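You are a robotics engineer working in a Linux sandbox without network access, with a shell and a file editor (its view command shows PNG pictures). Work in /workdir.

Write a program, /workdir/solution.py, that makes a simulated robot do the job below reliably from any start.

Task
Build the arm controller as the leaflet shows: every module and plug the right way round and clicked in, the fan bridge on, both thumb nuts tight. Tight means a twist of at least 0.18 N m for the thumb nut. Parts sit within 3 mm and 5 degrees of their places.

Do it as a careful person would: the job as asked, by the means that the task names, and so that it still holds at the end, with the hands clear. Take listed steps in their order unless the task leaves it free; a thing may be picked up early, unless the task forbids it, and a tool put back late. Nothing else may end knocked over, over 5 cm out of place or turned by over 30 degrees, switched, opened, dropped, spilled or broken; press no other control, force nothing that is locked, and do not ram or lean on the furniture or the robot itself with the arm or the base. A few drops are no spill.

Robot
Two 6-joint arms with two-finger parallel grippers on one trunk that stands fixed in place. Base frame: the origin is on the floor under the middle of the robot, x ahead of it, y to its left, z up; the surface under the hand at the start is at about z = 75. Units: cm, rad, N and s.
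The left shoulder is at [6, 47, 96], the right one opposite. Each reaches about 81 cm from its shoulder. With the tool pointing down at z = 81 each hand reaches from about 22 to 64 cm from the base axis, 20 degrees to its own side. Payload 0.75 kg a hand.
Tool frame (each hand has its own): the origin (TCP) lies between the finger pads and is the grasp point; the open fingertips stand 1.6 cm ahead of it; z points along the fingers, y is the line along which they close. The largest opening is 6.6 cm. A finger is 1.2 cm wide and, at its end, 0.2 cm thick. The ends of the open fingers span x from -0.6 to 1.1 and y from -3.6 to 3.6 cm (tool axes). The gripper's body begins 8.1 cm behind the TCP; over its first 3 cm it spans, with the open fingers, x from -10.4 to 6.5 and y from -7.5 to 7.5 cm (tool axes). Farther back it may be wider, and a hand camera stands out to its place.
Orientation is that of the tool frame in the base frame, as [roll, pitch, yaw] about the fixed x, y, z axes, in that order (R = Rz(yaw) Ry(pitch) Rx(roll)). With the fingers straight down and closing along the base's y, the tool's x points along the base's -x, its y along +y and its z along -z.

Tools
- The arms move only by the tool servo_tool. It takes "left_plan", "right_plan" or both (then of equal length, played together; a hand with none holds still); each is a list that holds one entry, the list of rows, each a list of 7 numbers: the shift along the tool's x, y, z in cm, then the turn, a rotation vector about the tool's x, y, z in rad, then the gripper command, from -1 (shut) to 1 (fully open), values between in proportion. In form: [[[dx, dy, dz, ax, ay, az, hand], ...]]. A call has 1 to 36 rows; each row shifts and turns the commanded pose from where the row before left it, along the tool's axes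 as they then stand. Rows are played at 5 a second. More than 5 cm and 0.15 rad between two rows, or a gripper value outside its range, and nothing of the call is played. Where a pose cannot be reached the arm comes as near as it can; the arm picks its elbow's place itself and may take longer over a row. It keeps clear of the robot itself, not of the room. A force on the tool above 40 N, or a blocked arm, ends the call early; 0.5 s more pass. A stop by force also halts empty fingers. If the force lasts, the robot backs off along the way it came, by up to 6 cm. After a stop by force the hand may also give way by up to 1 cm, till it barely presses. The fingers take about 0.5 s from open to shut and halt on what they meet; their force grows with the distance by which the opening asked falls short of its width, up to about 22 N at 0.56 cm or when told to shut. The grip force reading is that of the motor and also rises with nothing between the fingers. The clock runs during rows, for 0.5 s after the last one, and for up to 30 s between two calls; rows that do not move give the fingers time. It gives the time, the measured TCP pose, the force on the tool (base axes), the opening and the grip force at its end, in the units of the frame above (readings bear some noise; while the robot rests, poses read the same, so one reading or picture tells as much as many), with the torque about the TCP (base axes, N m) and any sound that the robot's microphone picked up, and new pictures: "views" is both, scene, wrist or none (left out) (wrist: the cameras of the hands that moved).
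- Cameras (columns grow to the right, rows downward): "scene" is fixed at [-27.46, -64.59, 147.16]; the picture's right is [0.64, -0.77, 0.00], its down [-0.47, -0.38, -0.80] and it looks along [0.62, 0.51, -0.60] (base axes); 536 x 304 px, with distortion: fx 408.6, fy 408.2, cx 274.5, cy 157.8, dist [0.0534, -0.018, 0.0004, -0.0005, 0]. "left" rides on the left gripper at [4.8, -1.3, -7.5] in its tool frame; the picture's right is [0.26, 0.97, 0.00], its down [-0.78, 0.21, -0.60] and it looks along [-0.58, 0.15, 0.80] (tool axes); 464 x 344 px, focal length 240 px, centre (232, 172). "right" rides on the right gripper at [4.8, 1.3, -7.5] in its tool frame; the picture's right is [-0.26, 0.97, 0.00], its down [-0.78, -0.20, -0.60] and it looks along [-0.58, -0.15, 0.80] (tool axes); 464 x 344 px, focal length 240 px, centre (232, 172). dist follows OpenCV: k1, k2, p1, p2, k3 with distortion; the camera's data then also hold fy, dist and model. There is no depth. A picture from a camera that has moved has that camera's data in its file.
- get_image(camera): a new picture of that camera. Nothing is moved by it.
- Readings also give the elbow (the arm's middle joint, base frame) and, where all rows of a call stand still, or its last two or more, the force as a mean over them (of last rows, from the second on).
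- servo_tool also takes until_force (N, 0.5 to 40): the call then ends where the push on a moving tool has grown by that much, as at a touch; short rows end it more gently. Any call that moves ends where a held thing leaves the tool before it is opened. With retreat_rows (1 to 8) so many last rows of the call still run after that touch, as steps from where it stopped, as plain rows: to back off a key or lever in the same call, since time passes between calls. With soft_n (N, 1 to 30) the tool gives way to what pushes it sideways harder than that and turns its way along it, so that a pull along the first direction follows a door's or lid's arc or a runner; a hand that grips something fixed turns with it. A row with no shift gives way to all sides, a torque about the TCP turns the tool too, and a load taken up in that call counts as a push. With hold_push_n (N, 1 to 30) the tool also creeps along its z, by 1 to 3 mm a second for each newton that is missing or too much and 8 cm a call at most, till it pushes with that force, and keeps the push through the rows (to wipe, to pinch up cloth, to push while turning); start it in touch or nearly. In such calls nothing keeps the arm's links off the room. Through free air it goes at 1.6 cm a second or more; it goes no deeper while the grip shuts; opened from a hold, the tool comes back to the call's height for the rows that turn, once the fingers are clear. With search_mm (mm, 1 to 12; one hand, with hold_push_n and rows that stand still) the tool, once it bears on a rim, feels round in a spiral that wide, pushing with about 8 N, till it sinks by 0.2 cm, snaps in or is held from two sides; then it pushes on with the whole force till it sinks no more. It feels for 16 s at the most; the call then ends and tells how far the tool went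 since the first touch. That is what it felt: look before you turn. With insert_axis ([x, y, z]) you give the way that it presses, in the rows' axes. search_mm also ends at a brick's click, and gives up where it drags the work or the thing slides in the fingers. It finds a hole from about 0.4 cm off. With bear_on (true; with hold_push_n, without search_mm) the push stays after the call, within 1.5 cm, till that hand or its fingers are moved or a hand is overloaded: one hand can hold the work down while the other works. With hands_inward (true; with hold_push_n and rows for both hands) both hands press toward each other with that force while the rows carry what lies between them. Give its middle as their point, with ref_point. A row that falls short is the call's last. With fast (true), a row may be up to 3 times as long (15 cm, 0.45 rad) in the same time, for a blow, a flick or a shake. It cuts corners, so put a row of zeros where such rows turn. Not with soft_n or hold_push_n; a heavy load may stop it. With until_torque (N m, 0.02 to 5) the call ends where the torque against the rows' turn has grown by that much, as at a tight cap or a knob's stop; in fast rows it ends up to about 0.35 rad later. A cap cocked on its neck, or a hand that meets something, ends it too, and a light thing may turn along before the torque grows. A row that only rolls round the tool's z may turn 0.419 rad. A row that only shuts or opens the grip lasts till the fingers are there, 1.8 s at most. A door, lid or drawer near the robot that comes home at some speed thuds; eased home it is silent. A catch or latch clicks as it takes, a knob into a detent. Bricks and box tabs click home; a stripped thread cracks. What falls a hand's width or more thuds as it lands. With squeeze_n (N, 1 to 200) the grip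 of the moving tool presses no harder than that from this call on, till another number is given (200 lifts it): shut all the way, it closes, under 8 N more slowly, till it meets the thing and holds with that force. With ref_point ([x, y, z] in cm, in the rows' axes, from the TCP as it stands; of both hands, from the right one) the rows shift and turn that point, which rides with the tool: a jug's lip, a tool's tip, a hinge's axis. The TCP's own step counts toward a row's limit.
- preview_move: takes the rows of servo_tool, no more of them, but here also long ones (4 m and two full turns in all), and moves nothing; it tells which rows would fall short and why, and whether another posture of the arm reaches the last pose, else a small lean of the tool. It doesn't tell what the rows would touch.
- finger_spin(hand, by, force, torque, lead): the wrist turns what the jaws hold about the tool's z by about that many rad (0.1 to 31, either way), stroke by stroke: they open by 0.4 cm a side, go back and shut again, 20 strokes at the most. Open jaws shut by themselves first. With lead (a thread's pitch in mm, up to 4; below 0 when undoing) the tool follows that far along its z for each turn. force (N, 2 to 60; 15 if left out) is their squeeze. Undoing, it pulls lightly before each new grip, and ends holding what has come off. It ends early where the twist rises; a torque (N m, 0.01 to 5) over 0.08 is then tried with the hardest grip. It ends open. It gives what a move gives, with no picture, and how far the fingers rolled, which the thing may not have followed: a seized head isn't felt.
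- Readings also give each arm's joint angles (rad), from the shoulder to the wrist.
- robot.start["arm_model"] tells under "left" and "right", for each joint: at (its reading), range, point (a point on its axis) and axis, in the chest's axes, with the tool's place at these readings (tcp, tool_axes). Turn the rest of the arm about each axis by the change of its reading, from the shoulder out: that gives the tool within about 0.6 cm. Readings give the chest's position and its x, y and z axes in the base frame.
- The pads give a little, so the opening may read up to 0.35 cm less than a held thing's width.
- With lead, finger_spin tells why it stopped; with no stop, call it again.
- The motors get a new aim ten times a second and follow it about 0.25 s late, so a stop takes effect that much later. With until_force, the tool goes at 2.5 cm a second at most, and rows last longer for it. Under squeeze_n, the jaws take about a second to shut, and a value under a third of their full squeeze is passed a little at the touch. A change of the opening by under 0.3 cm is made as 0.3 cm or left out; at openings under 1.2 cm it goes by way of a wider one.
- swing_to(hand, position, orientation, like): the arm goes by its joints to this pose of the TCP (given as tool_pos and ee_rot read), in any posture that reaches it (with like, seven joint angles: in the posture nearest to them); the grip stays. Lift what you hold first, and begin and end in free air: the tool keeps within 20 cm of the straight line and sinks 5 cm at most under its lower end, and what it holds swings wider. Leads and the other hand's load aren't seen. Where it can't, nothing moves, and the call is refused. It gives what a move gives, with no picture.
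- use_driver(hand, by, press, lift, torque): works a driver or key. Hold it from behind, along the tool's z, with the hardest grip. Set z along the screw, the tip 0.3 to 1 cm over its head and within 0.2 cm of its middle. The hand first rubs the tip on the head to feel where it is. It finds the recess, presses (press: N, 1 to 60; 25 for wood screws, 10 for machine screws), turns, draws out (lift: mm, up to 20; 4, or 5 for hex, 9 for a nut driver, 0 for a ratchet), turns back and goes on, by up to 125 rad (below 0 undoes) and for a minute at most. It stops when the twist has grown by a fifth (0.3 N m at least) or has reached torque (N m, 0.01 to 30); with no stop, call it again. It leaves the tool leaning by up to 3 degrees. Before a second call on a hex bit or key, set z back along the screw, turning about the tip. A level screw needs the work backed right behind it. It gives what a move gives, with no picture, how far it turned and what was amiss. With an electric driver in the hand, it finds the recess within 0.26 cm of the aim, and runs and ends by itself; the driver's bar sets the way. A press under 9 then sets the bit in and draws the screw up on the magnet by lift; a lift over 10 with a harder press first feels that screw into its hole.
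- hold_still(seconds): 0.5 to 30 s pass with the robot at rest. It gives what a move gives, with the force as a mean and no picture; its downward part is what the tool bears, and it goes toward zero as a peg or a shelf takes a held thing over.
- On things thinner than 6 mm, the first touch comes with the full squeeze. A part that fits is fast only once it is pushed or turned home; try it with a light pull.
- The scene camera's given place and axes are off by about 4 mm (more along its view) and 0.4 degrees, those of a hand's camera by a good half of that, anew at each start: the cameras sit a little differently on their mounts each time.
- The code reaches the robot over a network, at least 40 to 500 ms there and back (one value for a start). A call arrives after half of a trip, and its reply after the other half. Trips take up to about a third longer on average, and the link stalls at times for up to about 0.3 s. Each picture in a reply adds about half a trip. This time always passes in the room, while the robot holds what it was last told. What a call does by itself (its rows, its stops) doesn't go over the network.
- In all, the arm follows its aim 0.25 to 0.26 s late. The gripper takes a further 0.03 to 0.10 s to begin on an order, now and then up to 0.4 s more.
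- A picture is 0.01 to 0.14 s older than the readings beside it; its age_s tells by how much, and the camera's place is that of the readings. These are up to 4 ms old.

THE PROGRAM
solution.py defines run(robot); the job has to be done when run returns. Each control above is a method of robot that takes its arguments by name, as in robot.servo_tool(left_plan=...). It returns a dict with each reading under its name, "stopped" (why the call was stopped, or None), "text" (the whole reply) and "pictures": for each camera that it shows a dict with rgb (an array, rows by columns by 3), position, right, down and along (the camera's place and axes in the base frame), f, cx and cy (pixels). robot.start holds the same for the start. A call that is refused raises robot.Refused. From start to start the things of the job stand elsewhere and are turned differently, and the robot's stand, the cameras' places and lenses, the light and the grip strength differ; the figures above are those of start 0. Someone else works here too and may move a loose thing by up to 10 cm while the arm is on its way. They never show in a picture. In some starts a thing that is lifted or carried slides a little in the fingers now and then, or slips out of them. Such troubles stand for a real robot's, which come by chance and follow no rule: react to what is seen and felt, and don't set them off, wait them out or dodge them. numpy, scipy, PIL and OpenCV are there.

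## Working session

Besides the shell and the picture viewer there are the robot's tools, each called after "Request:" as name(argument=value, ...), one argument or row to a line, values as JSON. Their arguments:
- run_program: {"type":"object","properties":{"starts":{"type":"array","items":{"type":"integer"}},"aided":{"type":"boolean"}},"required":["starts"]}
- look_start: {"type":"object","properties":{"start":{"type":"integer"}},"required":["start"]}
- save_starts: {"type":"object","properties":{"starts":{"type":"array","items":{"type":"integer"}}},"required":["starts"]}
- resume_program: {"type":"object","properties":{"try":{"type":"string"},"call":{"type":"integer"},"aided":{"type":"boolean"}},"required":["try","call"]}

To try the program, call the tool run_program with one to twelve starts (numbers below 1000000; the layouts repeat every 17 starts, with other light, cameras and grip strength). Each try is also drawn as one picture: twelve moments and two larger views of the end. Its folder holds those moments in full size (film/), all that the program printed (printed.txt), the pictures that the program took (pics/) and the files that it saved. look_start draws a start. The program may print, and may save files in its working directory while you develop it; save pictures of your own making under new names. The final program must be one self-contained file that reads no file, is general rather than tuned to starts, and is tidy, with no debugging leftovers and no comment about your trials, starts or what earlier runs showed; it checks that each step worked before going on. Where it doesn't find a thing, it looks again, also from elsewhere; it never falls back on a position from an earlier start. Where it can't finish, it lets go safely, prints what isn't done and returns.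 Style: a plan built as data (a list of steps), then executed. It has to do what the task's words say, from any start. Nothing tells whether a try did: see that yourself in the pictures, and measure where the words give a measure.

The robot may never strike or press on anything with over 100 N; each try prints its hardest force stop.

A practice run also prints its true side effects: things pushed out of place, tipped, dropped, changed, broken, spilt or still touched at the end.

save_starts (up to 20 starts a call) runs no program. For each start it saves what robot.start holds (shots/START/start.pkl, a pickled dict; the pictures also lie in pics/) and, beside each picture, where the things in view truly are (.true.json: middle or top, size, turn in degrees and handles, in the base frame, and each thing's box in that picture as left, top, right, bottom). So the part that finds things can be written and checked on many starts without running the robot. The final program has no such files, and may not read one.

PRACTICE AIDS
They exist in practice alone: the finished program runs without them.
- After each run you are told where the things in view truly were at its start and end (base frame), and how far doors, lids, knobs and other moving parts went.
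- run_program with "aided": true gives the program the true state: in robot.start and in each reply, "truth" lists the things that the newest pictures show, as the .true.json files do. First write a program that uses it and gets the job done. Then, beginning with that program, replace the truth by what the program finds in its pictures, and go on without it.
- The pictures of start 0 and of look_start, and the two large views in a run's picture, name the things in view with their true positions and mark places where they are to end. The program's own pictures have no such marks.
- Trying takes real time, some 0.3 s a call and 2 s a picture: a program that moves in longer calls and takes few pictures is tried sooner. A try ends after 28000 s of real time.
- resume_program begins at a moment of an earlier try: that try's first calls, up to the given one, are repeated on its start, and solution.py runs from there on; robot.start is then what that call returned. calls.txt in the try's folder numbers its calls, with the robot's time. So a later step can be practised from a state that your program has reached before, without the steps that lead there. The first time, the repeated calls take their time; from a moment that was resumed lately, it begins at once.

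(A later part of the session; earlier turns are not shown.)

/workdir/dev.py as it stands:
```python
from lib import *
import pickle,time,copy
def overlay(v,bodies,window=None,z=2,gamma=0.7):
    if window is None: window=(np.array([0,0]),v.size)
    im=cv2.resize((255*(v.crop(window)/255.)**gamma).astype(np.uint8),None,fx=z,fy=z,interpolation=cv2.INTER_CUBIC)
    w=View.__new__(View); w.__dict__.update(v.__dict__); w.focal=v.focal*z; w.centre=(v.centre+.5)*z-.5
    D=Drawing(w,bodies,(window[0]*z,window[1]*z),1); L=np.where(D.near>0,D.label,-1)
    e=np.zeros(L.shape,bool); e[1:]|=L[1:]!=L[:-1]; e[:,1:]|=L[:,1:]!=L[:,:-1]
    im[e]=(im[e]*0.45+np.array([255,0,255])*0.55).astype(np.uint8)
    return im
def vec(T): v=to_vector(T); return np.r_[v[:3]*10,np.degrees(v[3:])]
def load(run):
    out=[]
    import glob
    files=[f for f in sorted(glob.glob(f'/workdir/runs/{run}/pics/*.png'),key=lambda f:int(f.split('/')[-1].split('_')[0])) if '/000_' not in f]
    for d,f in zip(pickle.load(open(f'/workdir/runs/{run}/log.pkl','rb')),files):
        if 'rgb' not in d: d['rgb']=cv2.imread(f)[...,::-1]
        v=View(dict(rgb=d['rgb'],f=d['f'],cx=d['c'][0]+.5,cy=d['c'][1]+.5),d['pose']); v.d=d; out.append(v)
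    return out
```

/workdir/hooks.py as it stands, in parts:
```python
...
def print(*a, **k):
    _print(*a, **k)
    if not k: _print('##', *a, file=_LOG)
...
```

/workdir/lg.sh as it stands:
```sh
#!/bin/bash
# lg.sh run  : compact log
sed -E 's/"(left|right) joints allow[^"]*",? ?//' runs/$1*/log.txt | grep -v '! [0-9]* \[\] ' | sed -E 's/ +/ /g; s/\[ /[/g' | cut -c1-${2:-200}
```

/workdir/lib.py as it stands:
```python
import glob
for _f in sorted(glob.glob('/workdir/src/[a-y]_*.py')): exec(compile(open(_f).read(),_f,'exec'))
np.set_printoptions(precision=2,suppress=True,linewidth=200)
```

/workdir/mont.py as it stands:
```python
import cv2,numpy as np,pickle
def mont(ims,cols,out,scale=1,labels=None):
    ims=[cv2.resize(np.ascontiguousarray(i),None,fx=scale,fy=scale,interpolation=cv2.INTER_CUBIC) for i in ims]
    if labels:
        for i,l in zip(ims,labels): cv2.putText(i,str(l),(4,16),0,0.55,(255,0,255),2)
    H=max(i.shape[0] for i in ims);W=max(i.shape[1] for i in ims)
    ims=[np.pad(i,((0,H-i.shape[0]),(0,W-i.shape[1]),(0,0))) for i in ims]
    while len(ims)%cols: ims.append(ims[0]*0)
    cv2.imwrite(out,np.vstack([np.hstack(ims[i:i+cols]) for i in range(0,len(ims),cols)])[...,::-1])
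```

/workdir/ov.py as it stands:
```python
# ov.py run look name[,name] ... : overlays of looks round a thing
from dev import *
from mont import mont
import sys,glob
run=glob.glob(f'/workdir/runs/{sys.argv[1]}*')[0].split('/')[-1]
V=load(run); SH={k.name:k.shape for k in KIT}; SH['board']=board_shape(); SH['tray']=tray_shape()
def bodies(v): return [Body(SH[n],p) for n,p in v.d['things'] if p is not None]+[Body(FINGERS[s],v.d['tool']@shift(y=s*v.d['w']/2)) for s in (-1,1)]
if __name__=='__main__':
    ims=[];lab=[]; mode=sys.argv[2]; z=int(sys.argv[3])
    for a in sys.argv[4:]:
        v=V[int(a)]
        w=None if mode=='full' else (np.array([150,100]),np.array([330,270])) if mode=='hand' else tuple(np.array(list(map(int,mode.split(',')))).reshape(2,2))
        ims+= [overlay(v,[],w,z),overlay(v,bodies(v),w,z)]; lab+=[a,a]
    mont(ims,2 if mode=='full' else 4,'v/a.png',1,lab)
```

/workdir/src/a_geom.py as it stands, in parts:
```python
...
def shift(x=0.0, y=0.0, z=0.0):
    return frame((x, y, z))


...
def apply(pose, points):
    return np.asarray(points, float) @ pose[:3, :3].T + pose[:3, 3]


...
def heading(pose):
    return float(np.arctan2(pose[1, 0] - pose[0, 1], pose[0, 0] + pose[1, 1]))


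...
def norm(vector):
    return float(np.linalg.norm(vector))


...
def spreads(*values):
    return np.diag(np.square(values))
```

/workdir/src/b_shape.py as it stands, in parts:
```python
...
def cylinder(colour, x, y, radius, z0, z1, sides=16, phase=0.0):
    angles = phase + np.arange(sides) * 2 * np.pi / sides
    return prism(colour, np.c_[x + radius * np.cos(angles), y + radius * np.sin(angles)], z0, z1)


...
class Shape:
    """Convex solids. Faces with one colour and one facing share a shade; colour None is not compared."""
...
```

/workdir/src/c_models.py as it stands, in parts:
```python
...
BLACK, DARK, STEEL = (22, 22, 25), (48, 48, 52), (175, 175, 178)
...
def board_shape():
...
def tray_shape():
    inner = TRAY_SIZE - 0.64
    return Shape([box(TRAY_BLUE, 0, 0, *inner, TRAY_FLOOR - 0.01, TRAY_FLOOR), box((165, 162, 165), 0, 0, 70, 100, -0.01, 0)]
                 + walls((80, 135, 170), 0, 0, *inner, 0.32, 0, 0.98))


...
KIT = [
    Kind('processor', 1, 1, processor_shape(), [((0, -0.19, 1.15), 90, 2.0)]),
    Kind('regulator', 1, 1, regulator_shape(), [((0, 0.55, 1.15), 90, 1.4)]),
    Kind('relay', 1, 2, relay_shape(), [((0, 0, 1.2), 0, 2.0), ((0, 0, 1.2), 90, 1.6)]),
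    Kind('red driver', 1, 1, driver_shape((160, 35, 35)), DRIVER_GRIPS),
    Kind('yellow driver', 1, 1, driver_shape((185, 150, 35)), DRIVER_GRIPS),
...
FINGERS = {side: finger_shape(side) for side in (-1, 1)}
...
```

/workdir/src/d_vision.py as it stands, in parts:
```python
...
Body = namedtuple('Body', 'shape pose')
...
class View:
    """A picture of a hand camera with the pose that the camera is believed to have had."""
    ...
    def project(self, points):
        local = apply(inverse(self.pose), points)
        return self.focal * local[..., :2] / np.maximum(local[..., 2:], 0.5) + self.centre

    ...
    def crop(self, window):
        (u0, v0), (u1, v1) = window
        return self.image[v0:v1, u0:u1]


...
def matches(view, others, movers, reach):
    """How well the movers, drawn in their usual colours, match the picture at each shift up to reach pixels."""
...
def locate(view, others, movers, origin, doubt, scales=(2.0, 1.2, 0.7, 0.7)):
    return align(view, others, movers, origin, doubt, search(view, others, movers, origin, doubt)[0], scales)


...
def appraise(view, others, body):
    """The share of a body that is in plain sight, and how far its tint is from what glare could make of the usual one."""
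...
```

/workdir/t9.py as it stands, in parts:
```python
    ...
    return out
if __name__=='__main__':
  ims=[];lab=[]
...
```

```bash
cd /workdir && ./lg.sh 028_start5 150 | sed -n "/== plug_in ('relay'/,/== plug_in ('red/p" | grep -v ' firm' | head -70
```

```text
== plug_in ('relay', 'relay') t 201
 route relay 7.2 left 0.1s
pick relay left yaw 90 tilt 0.47 at [37.24 -11.94 75.4 ] call 99
 look 17 left board 0.59 [-0.5 -0.5 -0.5 0. -0. 0. ] sd [1.1 0.7 0.8]
 follow relay 0.85 1.00 [-0.4 1.6 0. -0. -0. 0.8]
 look 18 left board 0.17 [0.2 -0.1 0.5 0. 0.1 -0. ] sd [1.1 0.8 0.8]
 follow relay 0.68 1.00 [-0.1 0.1 0. -0. -0. -0.1]
 ease 9 steps, left 0.07 [0.8 0.7] F [1.4 -2.6 1.2]
 withdraw 4 steps worst 1.7
 holds w 1.50 [-0. -0.7 -0.7 0. -0. -0. ]
 look 19 left board 0.66 [-0.1 0.9 0.5 -0.2 -0.1 0. ] sd [0.1 0.1 0.2]
 in hand [0.2 2.1 -2.5 7.8 0.1 0.1]
 look 20 left board 0.55 [-0.3 0.6 0.5 -0.3 0. 0. ] sd [0.1 0.1 0.1]
 in hand [0.2 2.1 -2.5 7.8 0.1 0.2]
 ease 3 steps, left 0.88 [2. 0.3] F [-0.4 3.4 9.3]
 withdraw 6 steps worst 3.7
 look 21 left board 0.60 [-0.2 0.4 0.2 -0.1 0. -0. ] sd [0.2 0.1 0.2]
 in hand [0.2 2.1 -2.5 7.8 0. 0.1]
 look 22 left board 0.57 [0. 0.2 0.4 -0.1 -0. 0. ] sd [0.1 0.1 0.1]
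 in hand [0.2 2.1 -2.5 7.8 0. 0.2]
 ease 4 steps, left 0.79 [0.1 -0.2] F [-0.9 3.6 8.4]
 withdraw 6 steps worst 4.4
 look 23 left board 0.58 [-0.1 -0.1 -0. -0.1 -0. -0.1] sd [0.2 0.1 0.2]
 in hand [0.2 2.1 -2.5 7.8 0. 0.1]
 look 24 left board 0.57 [-0. 0.1 0.1 -0.1 0. 0. ] sd [0.1 0.1 0.1]
 in hand [0.2 2.1 -2.5 7.8 0. 0.1]
 ease 7 steps, left 0.73 [0.4 0.2] F [-3.9 8.3 7.5]
 withdraw 6 steps worst 4.5
 look 25 left board 0.61 [0. -0. 0.1 -0.1 -0. 0. ] sd [0.2 0.1 0.2]
 in hand [0.2 2.1 -2.5 7.8 0.1 0.2]
 look 26 left board 0.56 [-0.1 0. 0.2 -0.1 -0. -0.1] sd [0.1 0.1 0.1]
 in hand [0.2 2.1 -2.5 7.8 0. 0.2]
 ease 13 steps, left 0.84 [-0.4 -0.1] F [1.5 -5.1 7.4]
 withdraw 5 steps worst 7.0
 look 27 left board 0.61 [-0.2 0. -0. -0. -0. -0.2] sd [0.2 0.1 0.2]
 in hand [0.2 2.1 -2.5 7.8 0.1 0.2]
 look 28 left board 0.56 [0. -0.1 0. -0.1 0. 0.1] sd [0.1 0.1 0.1]
 in hand [0.2 2.1 -2.5 7.7 0.1 0.2]
 ease 6 steps, left 0.71 [0.1 0.5] F [-4.7 7.4 8.4]
 withdraw 6 steps worst 3.6
 look 29 left board 0.60 [0. 0.1 0.1 -0.1 -0. -0. ] sd [0.2 0.1 0.2]
 in hand [0.2 2.1 -2.5 7.8 0. 0.1]
 look 30 left board 0.56 [-0.1 0. 0.2 -0.1 0. 0. ] sd [0.1 0.1 0.1]
 in hand [0.2 2.1 -2.5 7.8 0.1 0.2]
 ease 5 steps, left 0.91 [0.7 -2.2] F [-2.3 5.8 12.3]
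 withdraw 6 steps worst 1.9
## setback: the relay does not go in
 look 31 left board 0.85 [-0.7 -2.8 -0.4 0.1 0. -0.1] sd [1.8 1.4 1.3]
 in hand [0.2 2. -2.6 7.8 0.1 0.2]
 ease 5 steps, left 0.31 [0.9 -1.7] F [-0.4 -0.4 9.6]
 withdraw 10 steps worst 3.0
 route relay 1.0 left 0.1s
pick relay left yaw 180 tilt 0.12 at [38.21 -2.75 75.4 ] call 245
 look 32 left board 0.70 [-0.8 1.4 -0.4 -0.1 -0.1 0.3] sd [1.3 0.8 0.8]
 follow relay 0.79 1.00 [0.6 -3.5 0.1 0. -0. -0.2]
 look 33 left board 0.64 [-0.2 -0.2 -0.3 -0. -0.1 -0. ] sd [1.2 0.6 0.8]
 follow relay 0.81 1.00 [-0. -0. 0. 0. -0. 0.2]
 ease 7 steps, left 0.03 [-0. 0.7] F [1.6 -2.4 -0.4]
 withdraw 4 steps worst 2.1
 holds w 1.90 [0.1 -0. -0.3 0. -0.3 0. ]
 look 34 left board 0.60 [-0.3 0.4 -0.7 -0. 0.1 -0.2] sd [0.1 0.2 0.2]
 in hand [0. -0. -0.1 0.1 -0.4 -0.1]
 look 35 left board 0.58 [-0.3 0.2 -0.2 0. 0. -0.1] sd [0.1 0.1 0.1]
 in hand [0. -0. -0.1 0.1 -0.4 -0.1]
 ease 11 steps, left 0.08 [-0. -0.8] F [-5.5 8.5 9.5]
 ! 279 ['heard: snap'] F [-0.18 1.2 18.23] T 0.05
 press 2 steps click F [-0.18 1.2 18.23] moved [0. 1.1 -1.1]
 withdraw 10 steps worst 4.2
 look 36 left board 0.67 [-0.1 0.2 0.3 -0.1 0. -0.1] sd [0.2 0.2 0.2]
 inspect relay 0.89 1.00 [0. 0.1 1.9 -0. -0.3 0.4]
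```

```bash
cd /workdir && export OMP_NUM_THREADS=1 && grep -m3 " firm" runs/028_start5/log.txt | tail -1; sed -n "/== plug_in ('relay'/,/== plug_in ('red/p" runs/028_start5/log.txt | grep firm | head -2; python3 ov.py 028_start5 130,60,330,260 2 18 19 22 31
```

```text
    firm 0.76 [-0.1 -0.1  0.2  0.  -0.2 -0.4] loose 0.78 [-0.4  0.1  0.8 -0.1 -1.6 -0.4] 
    firm 0.67 [-0.3 -0.2  0.1 -0.1 -0.  -0.1] loose 0.87 [-1.8 -0.2  1.1  0.  -7.8 -0.2] SLID
    firm 0.81 [-0.  -0.   0.   0.  -0.  -0.1] loose 0.81 [-0.  -0.1  0.1  0.1  0.4 -0. ] 
```

View /workdir/v/a.png

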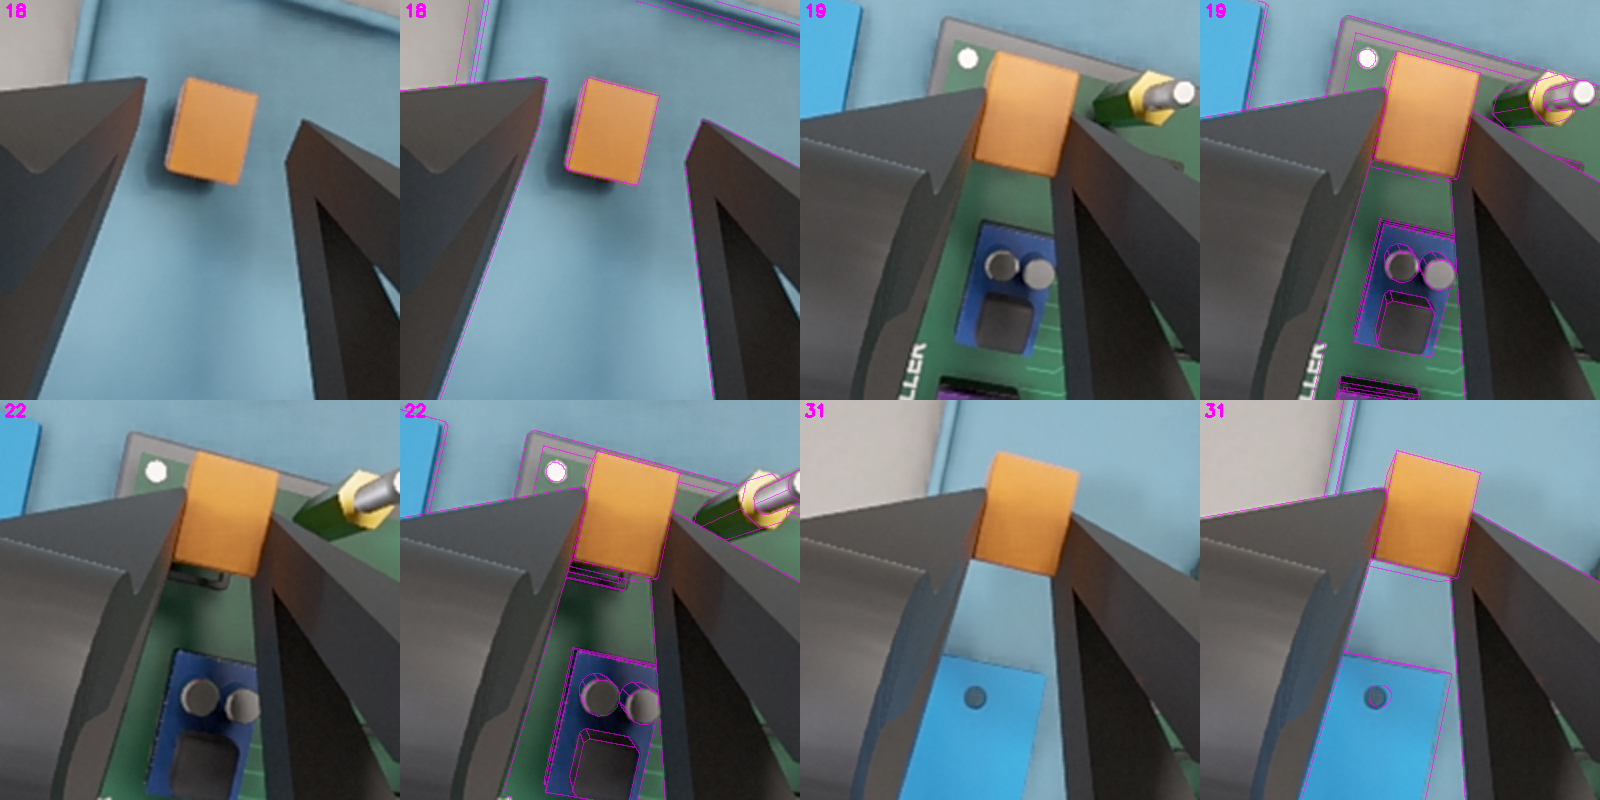

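```bash
cd /workdir && python3 - <<'E'
import re
for s in (0,1,3,5,7,9,10,12):
    name=''
    for l in open(f'runs/028_start{s}/log.txt'):
        l=re.sub(r' +',' ',l).replace('[ ','[').strip()
        if l.startswith('pick'): name=l[5:l.find(' at')]; first=True
        m=re.match(r'look (\d+)',l)
        if m: k=m.group(1)
        m=re.match(r'firm (\S+) (\[.*?\]) loose (\S+) (\[.*?\])',l)
        if m and float(m.group(3))-float(m.group(1))>.06: print(s,k,name,l)
E
for s in 0 1 3 5 7 9 10 12; do echo "-- $s" $(sed '/== screw_on/,$d' runs/028_start$s/log.txt | grep -E "^    (press|ease)" | awk '{ if ($1=="ease") printf "e%s ", $5; else printf "P%s%s | ", $2, ($4=="click"?"":"NO") }' | sed -E 's/(e[-0-9.]+ )+(e[-0-9.]+ P)/\2/g'); done
```

```text
5 19 relay left yaw 90 tilt 0.47 firm 0.67 [-0.3 -0.2 0.1 -0.1 -0. -0.1] loose 0.87 [-1.8 -0.2 1.1 0. -7.8 -0.2] SLID
5 75 thumb nut left yaw 135 tilt 0.00 firm 0.48 [1.5 0. 0.7 0.1 0.1 0.1] loose 0.62 [0.9 0.1 2.1 0.2 2.9 0.2] SLID
7 67 thumb nut left yaw 90 tilt 0.12 firm 0.62 [-0.7 0.3 -0.3 0.1 0.1 -0. ] loose 0.69 [-0.4 0.3 -0.8 0.2 2.9 -0.2]
9 33 red driver left yaw 0 tilt 0.00 firm 0.73 [-0.4 0.6 -0.4 0.3 0. -0.9] loose 0.79 [0.5 0.2 -2.9 0.5 -1.1 -0.9]
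9 43 white driver left yaw 180 tilt 0.00 firm 0.75 [-0.7 0.4 -0.4 0. 0.1 0.1] loose 0.81 [0.5 -0. -3.3 0.1 -0.1 0.1]
9 65 thumb nut left yaw -90 tilt 0.00 firm 0.53 [1.5 -0.1 0.7 -0. 0.1 -0. ] loose 0.65 [0.9 -0. 2.8 0.3 2. 0.1] SLID
10 75 thumb nut left yaw 90 tilt 0.00 firm -0.01 [-0.8 0.1 -0.2 0. 0.1 -0.1] loose 0.54 [-3.3 -0.1 -3.6 0.1 -0.6 0.1] SLID
10 84 thumb nut left yaw 90 tilt 0.00 firm 0.58 [-0.2 0. -0.1 0. 0. 0. ] loose 0.64 [2.5 -0.9 -2.9 -0.3 -13.9 0.7]
10 104 thumb nut left yaw 180 tilt 0.00 firm 0.44 [-1.1 -0. -0.4 0.1 0. -0. ] loose 0.54 [1.9 -0.9 -4.4 -0.1 -12.5 0.3]
10 106 thumb nut left yaw 180 tilt 0.00 firm 0.08 [-0.4 0. -0.3 -0. -0.1 -0. ] loose 0.49 [1.2 -0.8 -5.2 -0.1 -12.8 0.2] SLID
10 110 thumb nut left yaw 180 tilt 0.00 firm 0.19 [-0.9 -0. -0.6 -0. 0.1 0. ] loose 0.53 [-0.9 -0.3 -4.1 -0.1 -8.9 0.1] SLID
10 111 thumb nut left yaw 180 tilt 0.00 firm 0.46 [-0.8 0.1 0.1 0.1 0.3 -0.1] loose 0.54 [0.4 0.3 0.9 0.2 8. -0.1]
10 129 thumb nut left yaw 180 tilt 0.00 firm 0.49 [0. -0.1 0.1 0.1 0. 0. ] loose 0.59 [2.7 -0.9 -2.8 -0.2 -14.6 0.5] SLID
10 130 thumb nut left yaw 180 tilt 0.00 firm 0.16 [-2.1 0.1 -0.7 0. 0.3 -0. ] loose 0.61 [-3.4 0.8 -0.6 -0. 1.4 0. ] SLID
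12 17 regulator right yaw 90 tilt -0.36 firm 0.61 [-0.5 -0. -0.1 0.2 0. -0.2] loose 0.67 [-0.3 0.2 -2.4 0.6 -2.9 -0.3]
12 18 regulator right yaw 90 tilt -0.36 firm 0.57 [-0.5 -0.1 -0.3 0.2 -0.1 -0.1] loose 0.64 [-0.4 0.2 -2.4 0.5 -3.1 -0.4]
12 77 thumb nut right yaw 90 tilt 0.00 firm 0.68 [-1.7 -0.1 -0.8 -0.1 -0.2 0.1] loose 0.75 [-0.8 0.1 -3.1 0.2 -1.7 0.6]
-- 0 e0.09 P3 | e0.04 P3 | e0.08 P3 | e0.07 P3 | e0.00 P2 | e0.37 P4 | e0.15 P3 | e0.12 P2 | e-0.18 e-0.01
-- 1 e0.07 P2 | e0.07 P2 | e0.15 P3 | e-0.03 P3 | e0.05 P2 | e-0.03 P3 | e0.09 P2 | e0.13 P2 | e0.07 e-0.03
-- 3 e0.14 P2 | e0.16 P3 | e0.06 P2 | e-0.16 P2 | e0.05 P3 | e0.31 P4 | e0.04 P2 | e0.24 P2 | e0.00 e0.10
-- 5 e0.06 P1 | e0.12 P2 | e0.08 P2 | e-0.06 P3 | e-0.05 P2 | e0.04 P3 | e0.13 P3 | e0.15 P2 | e-0.01 e0.23
-- 7 e0.15 P3 | e0.13 P3 | e0.05 P2 | e0.37 P5 | e0.14 P2 | e0.02 P3 | e0.08 P3 | e0.09 P2 | e0.05 e0.04
-- 9 e0.11 P3 | e0.16 P2 | e0.09 P3 | e-0.13 P2 | e0.31 P3 | e-0.08 P2 | e0.25 P2 | e0.21 P3 | e0.02 e0.12
-- 10 e0.16 P1 | e0.10 P1 | e0.10 P3 | e-0.07 P3 | e0.04 P3 | e-0.01 P2 | e0.15 P3 | e0.04 P3 | e-0.02 e-0.04
-- 12 e0.03 P2 | e0.05 P3 | e0.10 P3 | e-0.06 P3 | e-0.00 P3 | e-0.12 P3 | e0.12 P2 | e0.16 P2 | e0.06 e-0.00
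```

```bash
cd /workdir && export OMP_NUM_THREADS=1 && python3 - <<'E'
import re,pickle
from lib import *
for s in (0,1,3,7,9,12):
    D=pickle.load(open(f'runs/028_start{s}/log.pkl','rb')); o=''; on=False; prev=None
    for l in open(f'runs/028_start{s}/log.txt'):
        l=re.sub(r' +',' ',l).replace('[ ','[').strip()
        if l.startswith('== screw'): on=True; o+='\n   '
        if not on: continue
        m=re.match(r'look (\d+)',l)
        if m: k=int(m.group(1))
        if l.startswith('inspect'):
            B=D[k]['board']; o+=' %.1f'%np.degrees(heading(B))
        m=re.match(r'roll (\S+) -> (\S+) T (\S+) F \[(.*?)\]',l)
        if m and float(m.group(2))-float(m.group(1))<.15: o+=' (w%.2f %s)'%(float(m.group(3)),m.group(4).strip())
    print(s,o)
E
grep -m1 -A22 "" runs/028_start0/calls.txt | head -3; python3 - <<'E'
import pickle
s=pickle.load(open('/workdir/shots/0/start.pkl','rb')); print([k for k in s])
E
grep -rh "mean" runs/0*/printed.txt | sort | uniq -c | sort -rn | head -5
```

```text
0 
    -0.1 -0.2 0.1 -0.1 0.1 0.1 0.1 0.0 (w0.12 1.4 -1.4 1.7) (w0.20 1.6 -1.4 0.6) (w0.27 1.5 -2.1 0.1) 0.2
    0.5 0.5 0.6 0.5 0.5 0.4 0.2 -0.0 (w0.31 0.1 -1.7 -0.2) 0.0
1 
    0.7 0.9 0.5 0.7 0.7 0.9 1.0 1.1 (w0.17 2.8 -1.1 4.) (w0.10 -0.1 -0.5 2.3) (w0.08 2.5 -1.9 1.5) (w0.17 1.1 -0.7 2.2) (w0.21 1.9 -2. 0.2) (w0.31 2.3 -2.5 2.2) 1.2
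    1.3 1.3 0.7 0.2
3 
    -0.2 -0.1 -0.4 -0.2 -0.2 -0.1 0.1 0.2 (w0.21 0.6 0. 0.9) (w0.20 2.1 -3.2 1.5) (w0.29 -0.3 -1.6 0.1) 0.2
    0.2 0.3 0.4 0.5 0.5 0.5 0.5 0.6 (w0.25 -0.3 -0.1 0.1) (w0.30 -1.4 -4.2 -0.5) 0.6
7 
    2.0 1.9 1.1 1.2 1.2 1.6 2.3 2.4 (w0.12 -2.6 0.6 0.1) (w0.14 -4.2 1.1 0.3) (w0.21 -2.1 -0.2 0.1) (w0.24 -2. 1. 2.5) (w0.30 -3.2 -0.3 -0.6) 2.5
    2.7 2.6 2.5 2.3 2.3 2.3 2.0 2.1 (w0.24 -0.4 -1.3 1.3) (w0.35 -0.9 0.4 1.1) 2.1
9 
    0.5 0.7 0.7 0.8 0.5 0.7 1.1 1.0 (w0.22 -1.7 2.1 -1.3) (w0.28 -0.9 0.1 1.2) 1.0
    0.7 0.6 0.2 -0.0 -0.6 -0.6 -0.7 -0.6 (w0.27 2.9 4. 1.2) -0.6
12 
    -0.2 -0.2 -0.4 -0.2 -0.1 0.3 0.3 0.3 (w0.17 -3.5 1.5 0.3) (w0.26 -2.4 1.8 0.5) 0.5
    0.7 0.7 0.1 0.1 -0.0 -0.1 0.3 0.0 (w0.24 2.9 1.9 1.6) (w0.13 2.6 1.9 -0.3) (w0.14 1.6 0.7 -0.6) (w0.29 0. -0.1 -0.7) 0.0
1 2.4 s servo_tool
2 5.3 s servo_tool
3 7.5 s servo_tool
['stopped', 'text', 'time_s', 'left_tool_pos', 'left_ee_rot', 'left_ft_force', 'left_ft_torque', 'left_width', 'left_grasp_force', 'left_joint angles', 'left_elbow', 'right_tool_pos', 'right_ee_rot', 'right_ft_force', 'right_ft_torque', 'right_width', 'right_grasp_force', 'right_joint angles', 'right_elbow', 'chest position', 'chest axes', 'pictures', 'arm_model']
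      1 right_mean force: [1.77, 2.58, 1.18]
      1 left_mean force: [-2.68, 2.57, -1.38]
      1 dict_keys(['stopped', 'text', 'time_s', 'left_tool_pos', 'left_ee_rot', 'left_ft_force', 'left_mean force', 'left_ft_torque', 'left_width', 'left_grasp_force', 'left_joint angles', 'left_elbow', 'right_tool_pos', 'right_ee_rot', 'right_ft_force', 'right_mean force', 'right_ft_torque', 'right_width', 'right_grasp_force', 'right_joint angles', 'right_elbow', "right joints allow a turn about the tool's z of", 'chest position', 'chest axes', 'truth', 'pictures'])
      1 ['stopped', 'text', 'time_s', 'left_tool_pos', 'left_ee_rot', 'left_ft_force', 'left_mean force', 'left_ft_torque', 'left_width', 'left_grasp_force', 'left_joint angles', 'left_elbow', 'right_tool_pos', 'right_ee_rot', 'right_ft_force', 'right_mean force', 'right_ft_torque', 'right_width', 'right_grasp_force', 'right_joint angles', 'right_elbow', "right joints allow a turn about the tool's z of", 'chest position', 'chest axes', 'pictures']
```

```bash
cd /workdir && export OMP_NUM_THREADS=1 && cat > nutset.py <<'E'
import re,pickle
from dev import *
SH={k.name:k.shape for k in KIT}; SH['board']=board_shape(); SH['tray']=tray_shape()
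def others_of(v,skip): return [Body(SH[n],p) for i,(n,p) in enumerate(v.d['things']) if p is not None and i!=skip]+[Body(FINGERS[s],v.d['tool']@shift(y=s*v.d['w']/2)) for s in (-1,1)]
if __name__=='__main__':
    out=[]
    for s in (0,1,3,5,7,9,10,12):
        V=load(f'028_start{s}'); on=False; n={}
        for l in open(f'runs/028_start{s}/log.txt'):
            l=re.sub(r' +',' ',l).strip()
            if l.startswith('##') and 'nut' in l: break
            if l.startswith('== screw'): on=True
            m=re.match(r'look (\d+)',l)
            if m: k=int(m.group(1))
            cat='stud' if l.startswith('inspect thumb') else 'lying' if l.startswith('follow thumb') else 'hand' if on and l.startswith('firm') else None
            if cat:
                n[cat]=n.get(cat,0)+1
                if cat=='stud' and n[cat]%4!=1 or cat!='stud' and n[cat]%2==0: continue
                v=V[k]; T=v.d['things']; i=min((i for i in (11,12) if T[i][1] is not None),key=lambda i:norm((T[i][1]-v.d['tool'])[:3,3]))
                out.append((cat,s,k,i,v))
        for k in (3,4,5):
            v=V[k]
            for i in (11,12):
                p=V[8].d['things'][i][1]
                if p is not None and v.d['things'][1][1] is not None:
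                    v.d['things']=V[8].d['things']
                    if appraise(v,others_of(v,i),Body(SH['thumb nut'],p))[0]>.9: out.append(('far',s,k,i,v))
    pickle.dump([(c,s,k,i,dict(v.d,rgb=np.ascontiguousarray(v.d['rgb']))) for c,s,k,i,v in out],open('nutset.pkl','wb')); print(len(out))
    from mont import mont
    sel=[o for o in out if o[0]!='stud'][::3][:16]+[o for o in out if o[0]=='stud'][::4][:8]
    ims=[]
    for c,s,k,i,v in sel:
        u=v.project(apply(v.d['things'][i][1],(0,0,1))).astype(int); r=44 if c!='far' else 22; u=np.clip(u,r,v.size-r)
        ims.append(cv2.resize(v.crop((u-r,u+r)).astype(np.uint8),(190,190),interpolation=cv2.INTER_CUBIC))
    mont(ims,8,'v/a.png',1,[f'{o[1]}{o[0]}' for o in sel])
E
python3 nutset.py
```

```text
82
```

View /workdir/v/a.png

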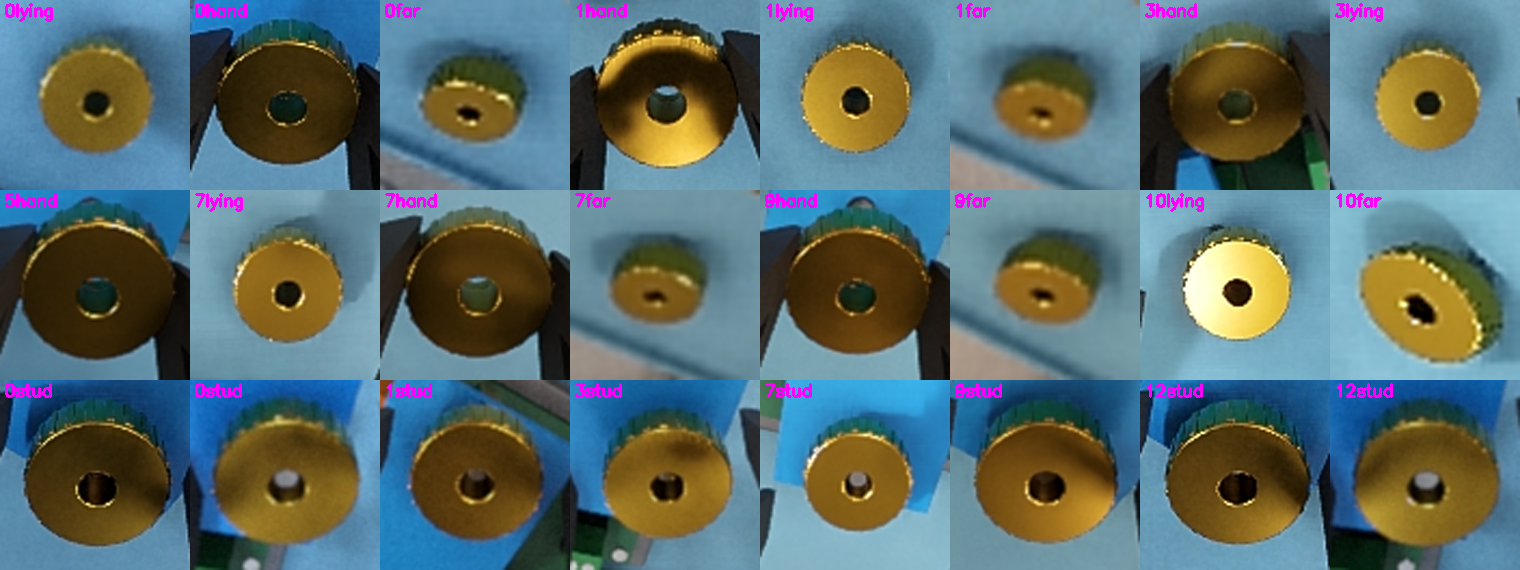

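```bash
cd /workdir && export OMP_NUM_THREADS=1 && cat > t10.py <<'E'
from nutset import *
S=[]
for c,s,k,i,d in pickle.load(open('nutset.pkl','rb')):
    v=View(dict(rgb=d['rgb'],f=d['f'],cx=d['c'][0]+.5,cy=d['c'][1]+.5),d['pose']); v.d=d; S.append((c,v,i))
def nut(top,side,ring=None,bore=BLACK,r=1.3):
    so=[cylinder(side,0,0,0.75,0,0.42),cylinder(side,0,0,r,0.42,1.355,32)]
    if ring: so+=[cylinder(ring,0,0,r,1.355,1.357,32),cylinder(top,0,0,r-.06,1.357,1.36,32),cylinder(ring,0,0,.385,1.36,1.362)]
    else: so+=[cylinder(top,0,0,r,1.355,1.36,32)]
    return Shape(so+[cylinder(bore,0,0,0.335,1.362,1.365)])
VAR={'old':SH['thumb nut'],'a':nut((150,110,25),(70,90,50)),'b':nut((120,88,20),(60,90,60)),'c':nut((130,95,20),(60,90,60),(170,135,45)),'d':nut((130,95,20),(60,90,60),(170,135,45),(45,45,30))}
for n,sh in VAR.items():
    R={}
    for c,v,i in S:
        O=others_of(v,i); b=Body(sh,v.d['things'][i][1]); origin=shift(*apply(b.pose,sh.middle))
        fit=locate(v,O,[b],origin,spreads(.1,.1,.1,.01,.01,.001),(1.5,1,.7,.7)); b2=Body(sh,fit.motion@b.pose)
        sh_,off=appraise(v,O,b2); m=matches(v,O,[b2],1).max()
        R.setdefault(c,[]).append((m,fit.agreement,off,(m+fit.agreement)/2-max(0,off-.1),10*(b2.pose-b.pose)[2,3]))
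    for c,r in R.items(): r=np.array(r); print(n,c,len(r),'mean',r.mean(0),'min',r.min(0)[[0,1,3]],'maxoff %.2f'%r[:,2].max())
E
python3 t10.py
```

```text
old lying 20 mean [0.75 0.74 0.08 0.73 0.2 ] min [0.5  0.61 0.56] maxoff 0.19
old hand 19 mean [0.51 0.65 0.07 0.57 0.15] min [0.3  0.51 0.39] maxoff 0.17
old stud 29 mean [0.54 0.63 0.09 0.57 0.14] min [0.43 0.46 0.45] maxoff 0.20
old far 14 mean [ 0.72  0.64  0.06  0.67 -0.  ] min [0.4  0.25 0.33] maxoff 0.16
a lying 20 mean [0.69 0.74 0.04 0.72 0.23] min [0.32 0.61 0.57] maxoff 0.09
a hand 19 mean [0.59 0.66 0.04 0.63 0.15] min [0.42 0.51 0.48] maxoff 0.08
a stud 29 mean [0.64 0.63 0.03 0.64 0.14] min [0.55 0.47 0.54] maxoff 0.09
a far 14 mean [ 0.77  0.65  0.05  0.71 -0.  ] min [0.43 0.26 0.35] maxoff 0.09
b lying 20 mean [0.62 0.74 0.03 0.68 0.23] min [0.19 0.61 0.5 ] maxoff 0.09
b hand 19 mean [0.6  0.66 0.04 0.63 0.15] min [0.31 0.52 0.47] maxoff 0.08
b stud 29 mean [0.66 0.63 0.03 0.64 0.14] min [0.58 0.47 0.55] maxoff 0.10
b far 14 mean [ 0.74  0.65  0.06  0.69 -0.01] min [0.41 0.26 0.34] maxoff 0.13
c lying 20 mean [0.67 0.76 0.03 0.72 0.32] min [0.24 0.64 0.52] maxoff 0.09
c hand 19 mean [0.61 0.75 0.04 0.68 0.57] min [0.34 0.45 0.51] maxoff 0.07
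c stud 29 mean [0.68 0.69 0.03 0.69 0.46] min [0.61 0.61 0.63] maxoff 0.10
c far 14 mean [0.75 0.65 0.06 0.7  0.04] min [0.42 0.27 0.34] maxoff 0.13
d lying 20 mean [0.61 0.76 0.03 0.69 0.32] min [0.16 0.64 0.49] maxoff 0.08
d hand 19 mean [0.6  0.75 0.04 0.67 0.57] min [0.3  0.45 0.51] maxoff 0.08
d stud 29 mean [0.67 0.69 0.03 0.68 0.46] min [0.58 0.61 0.62] maxoff 0.11
d far 14 mean [0.73 0.65 0.06 0.69 0.04] min [0.42 0.27 0.35] maxoff 0.13
```

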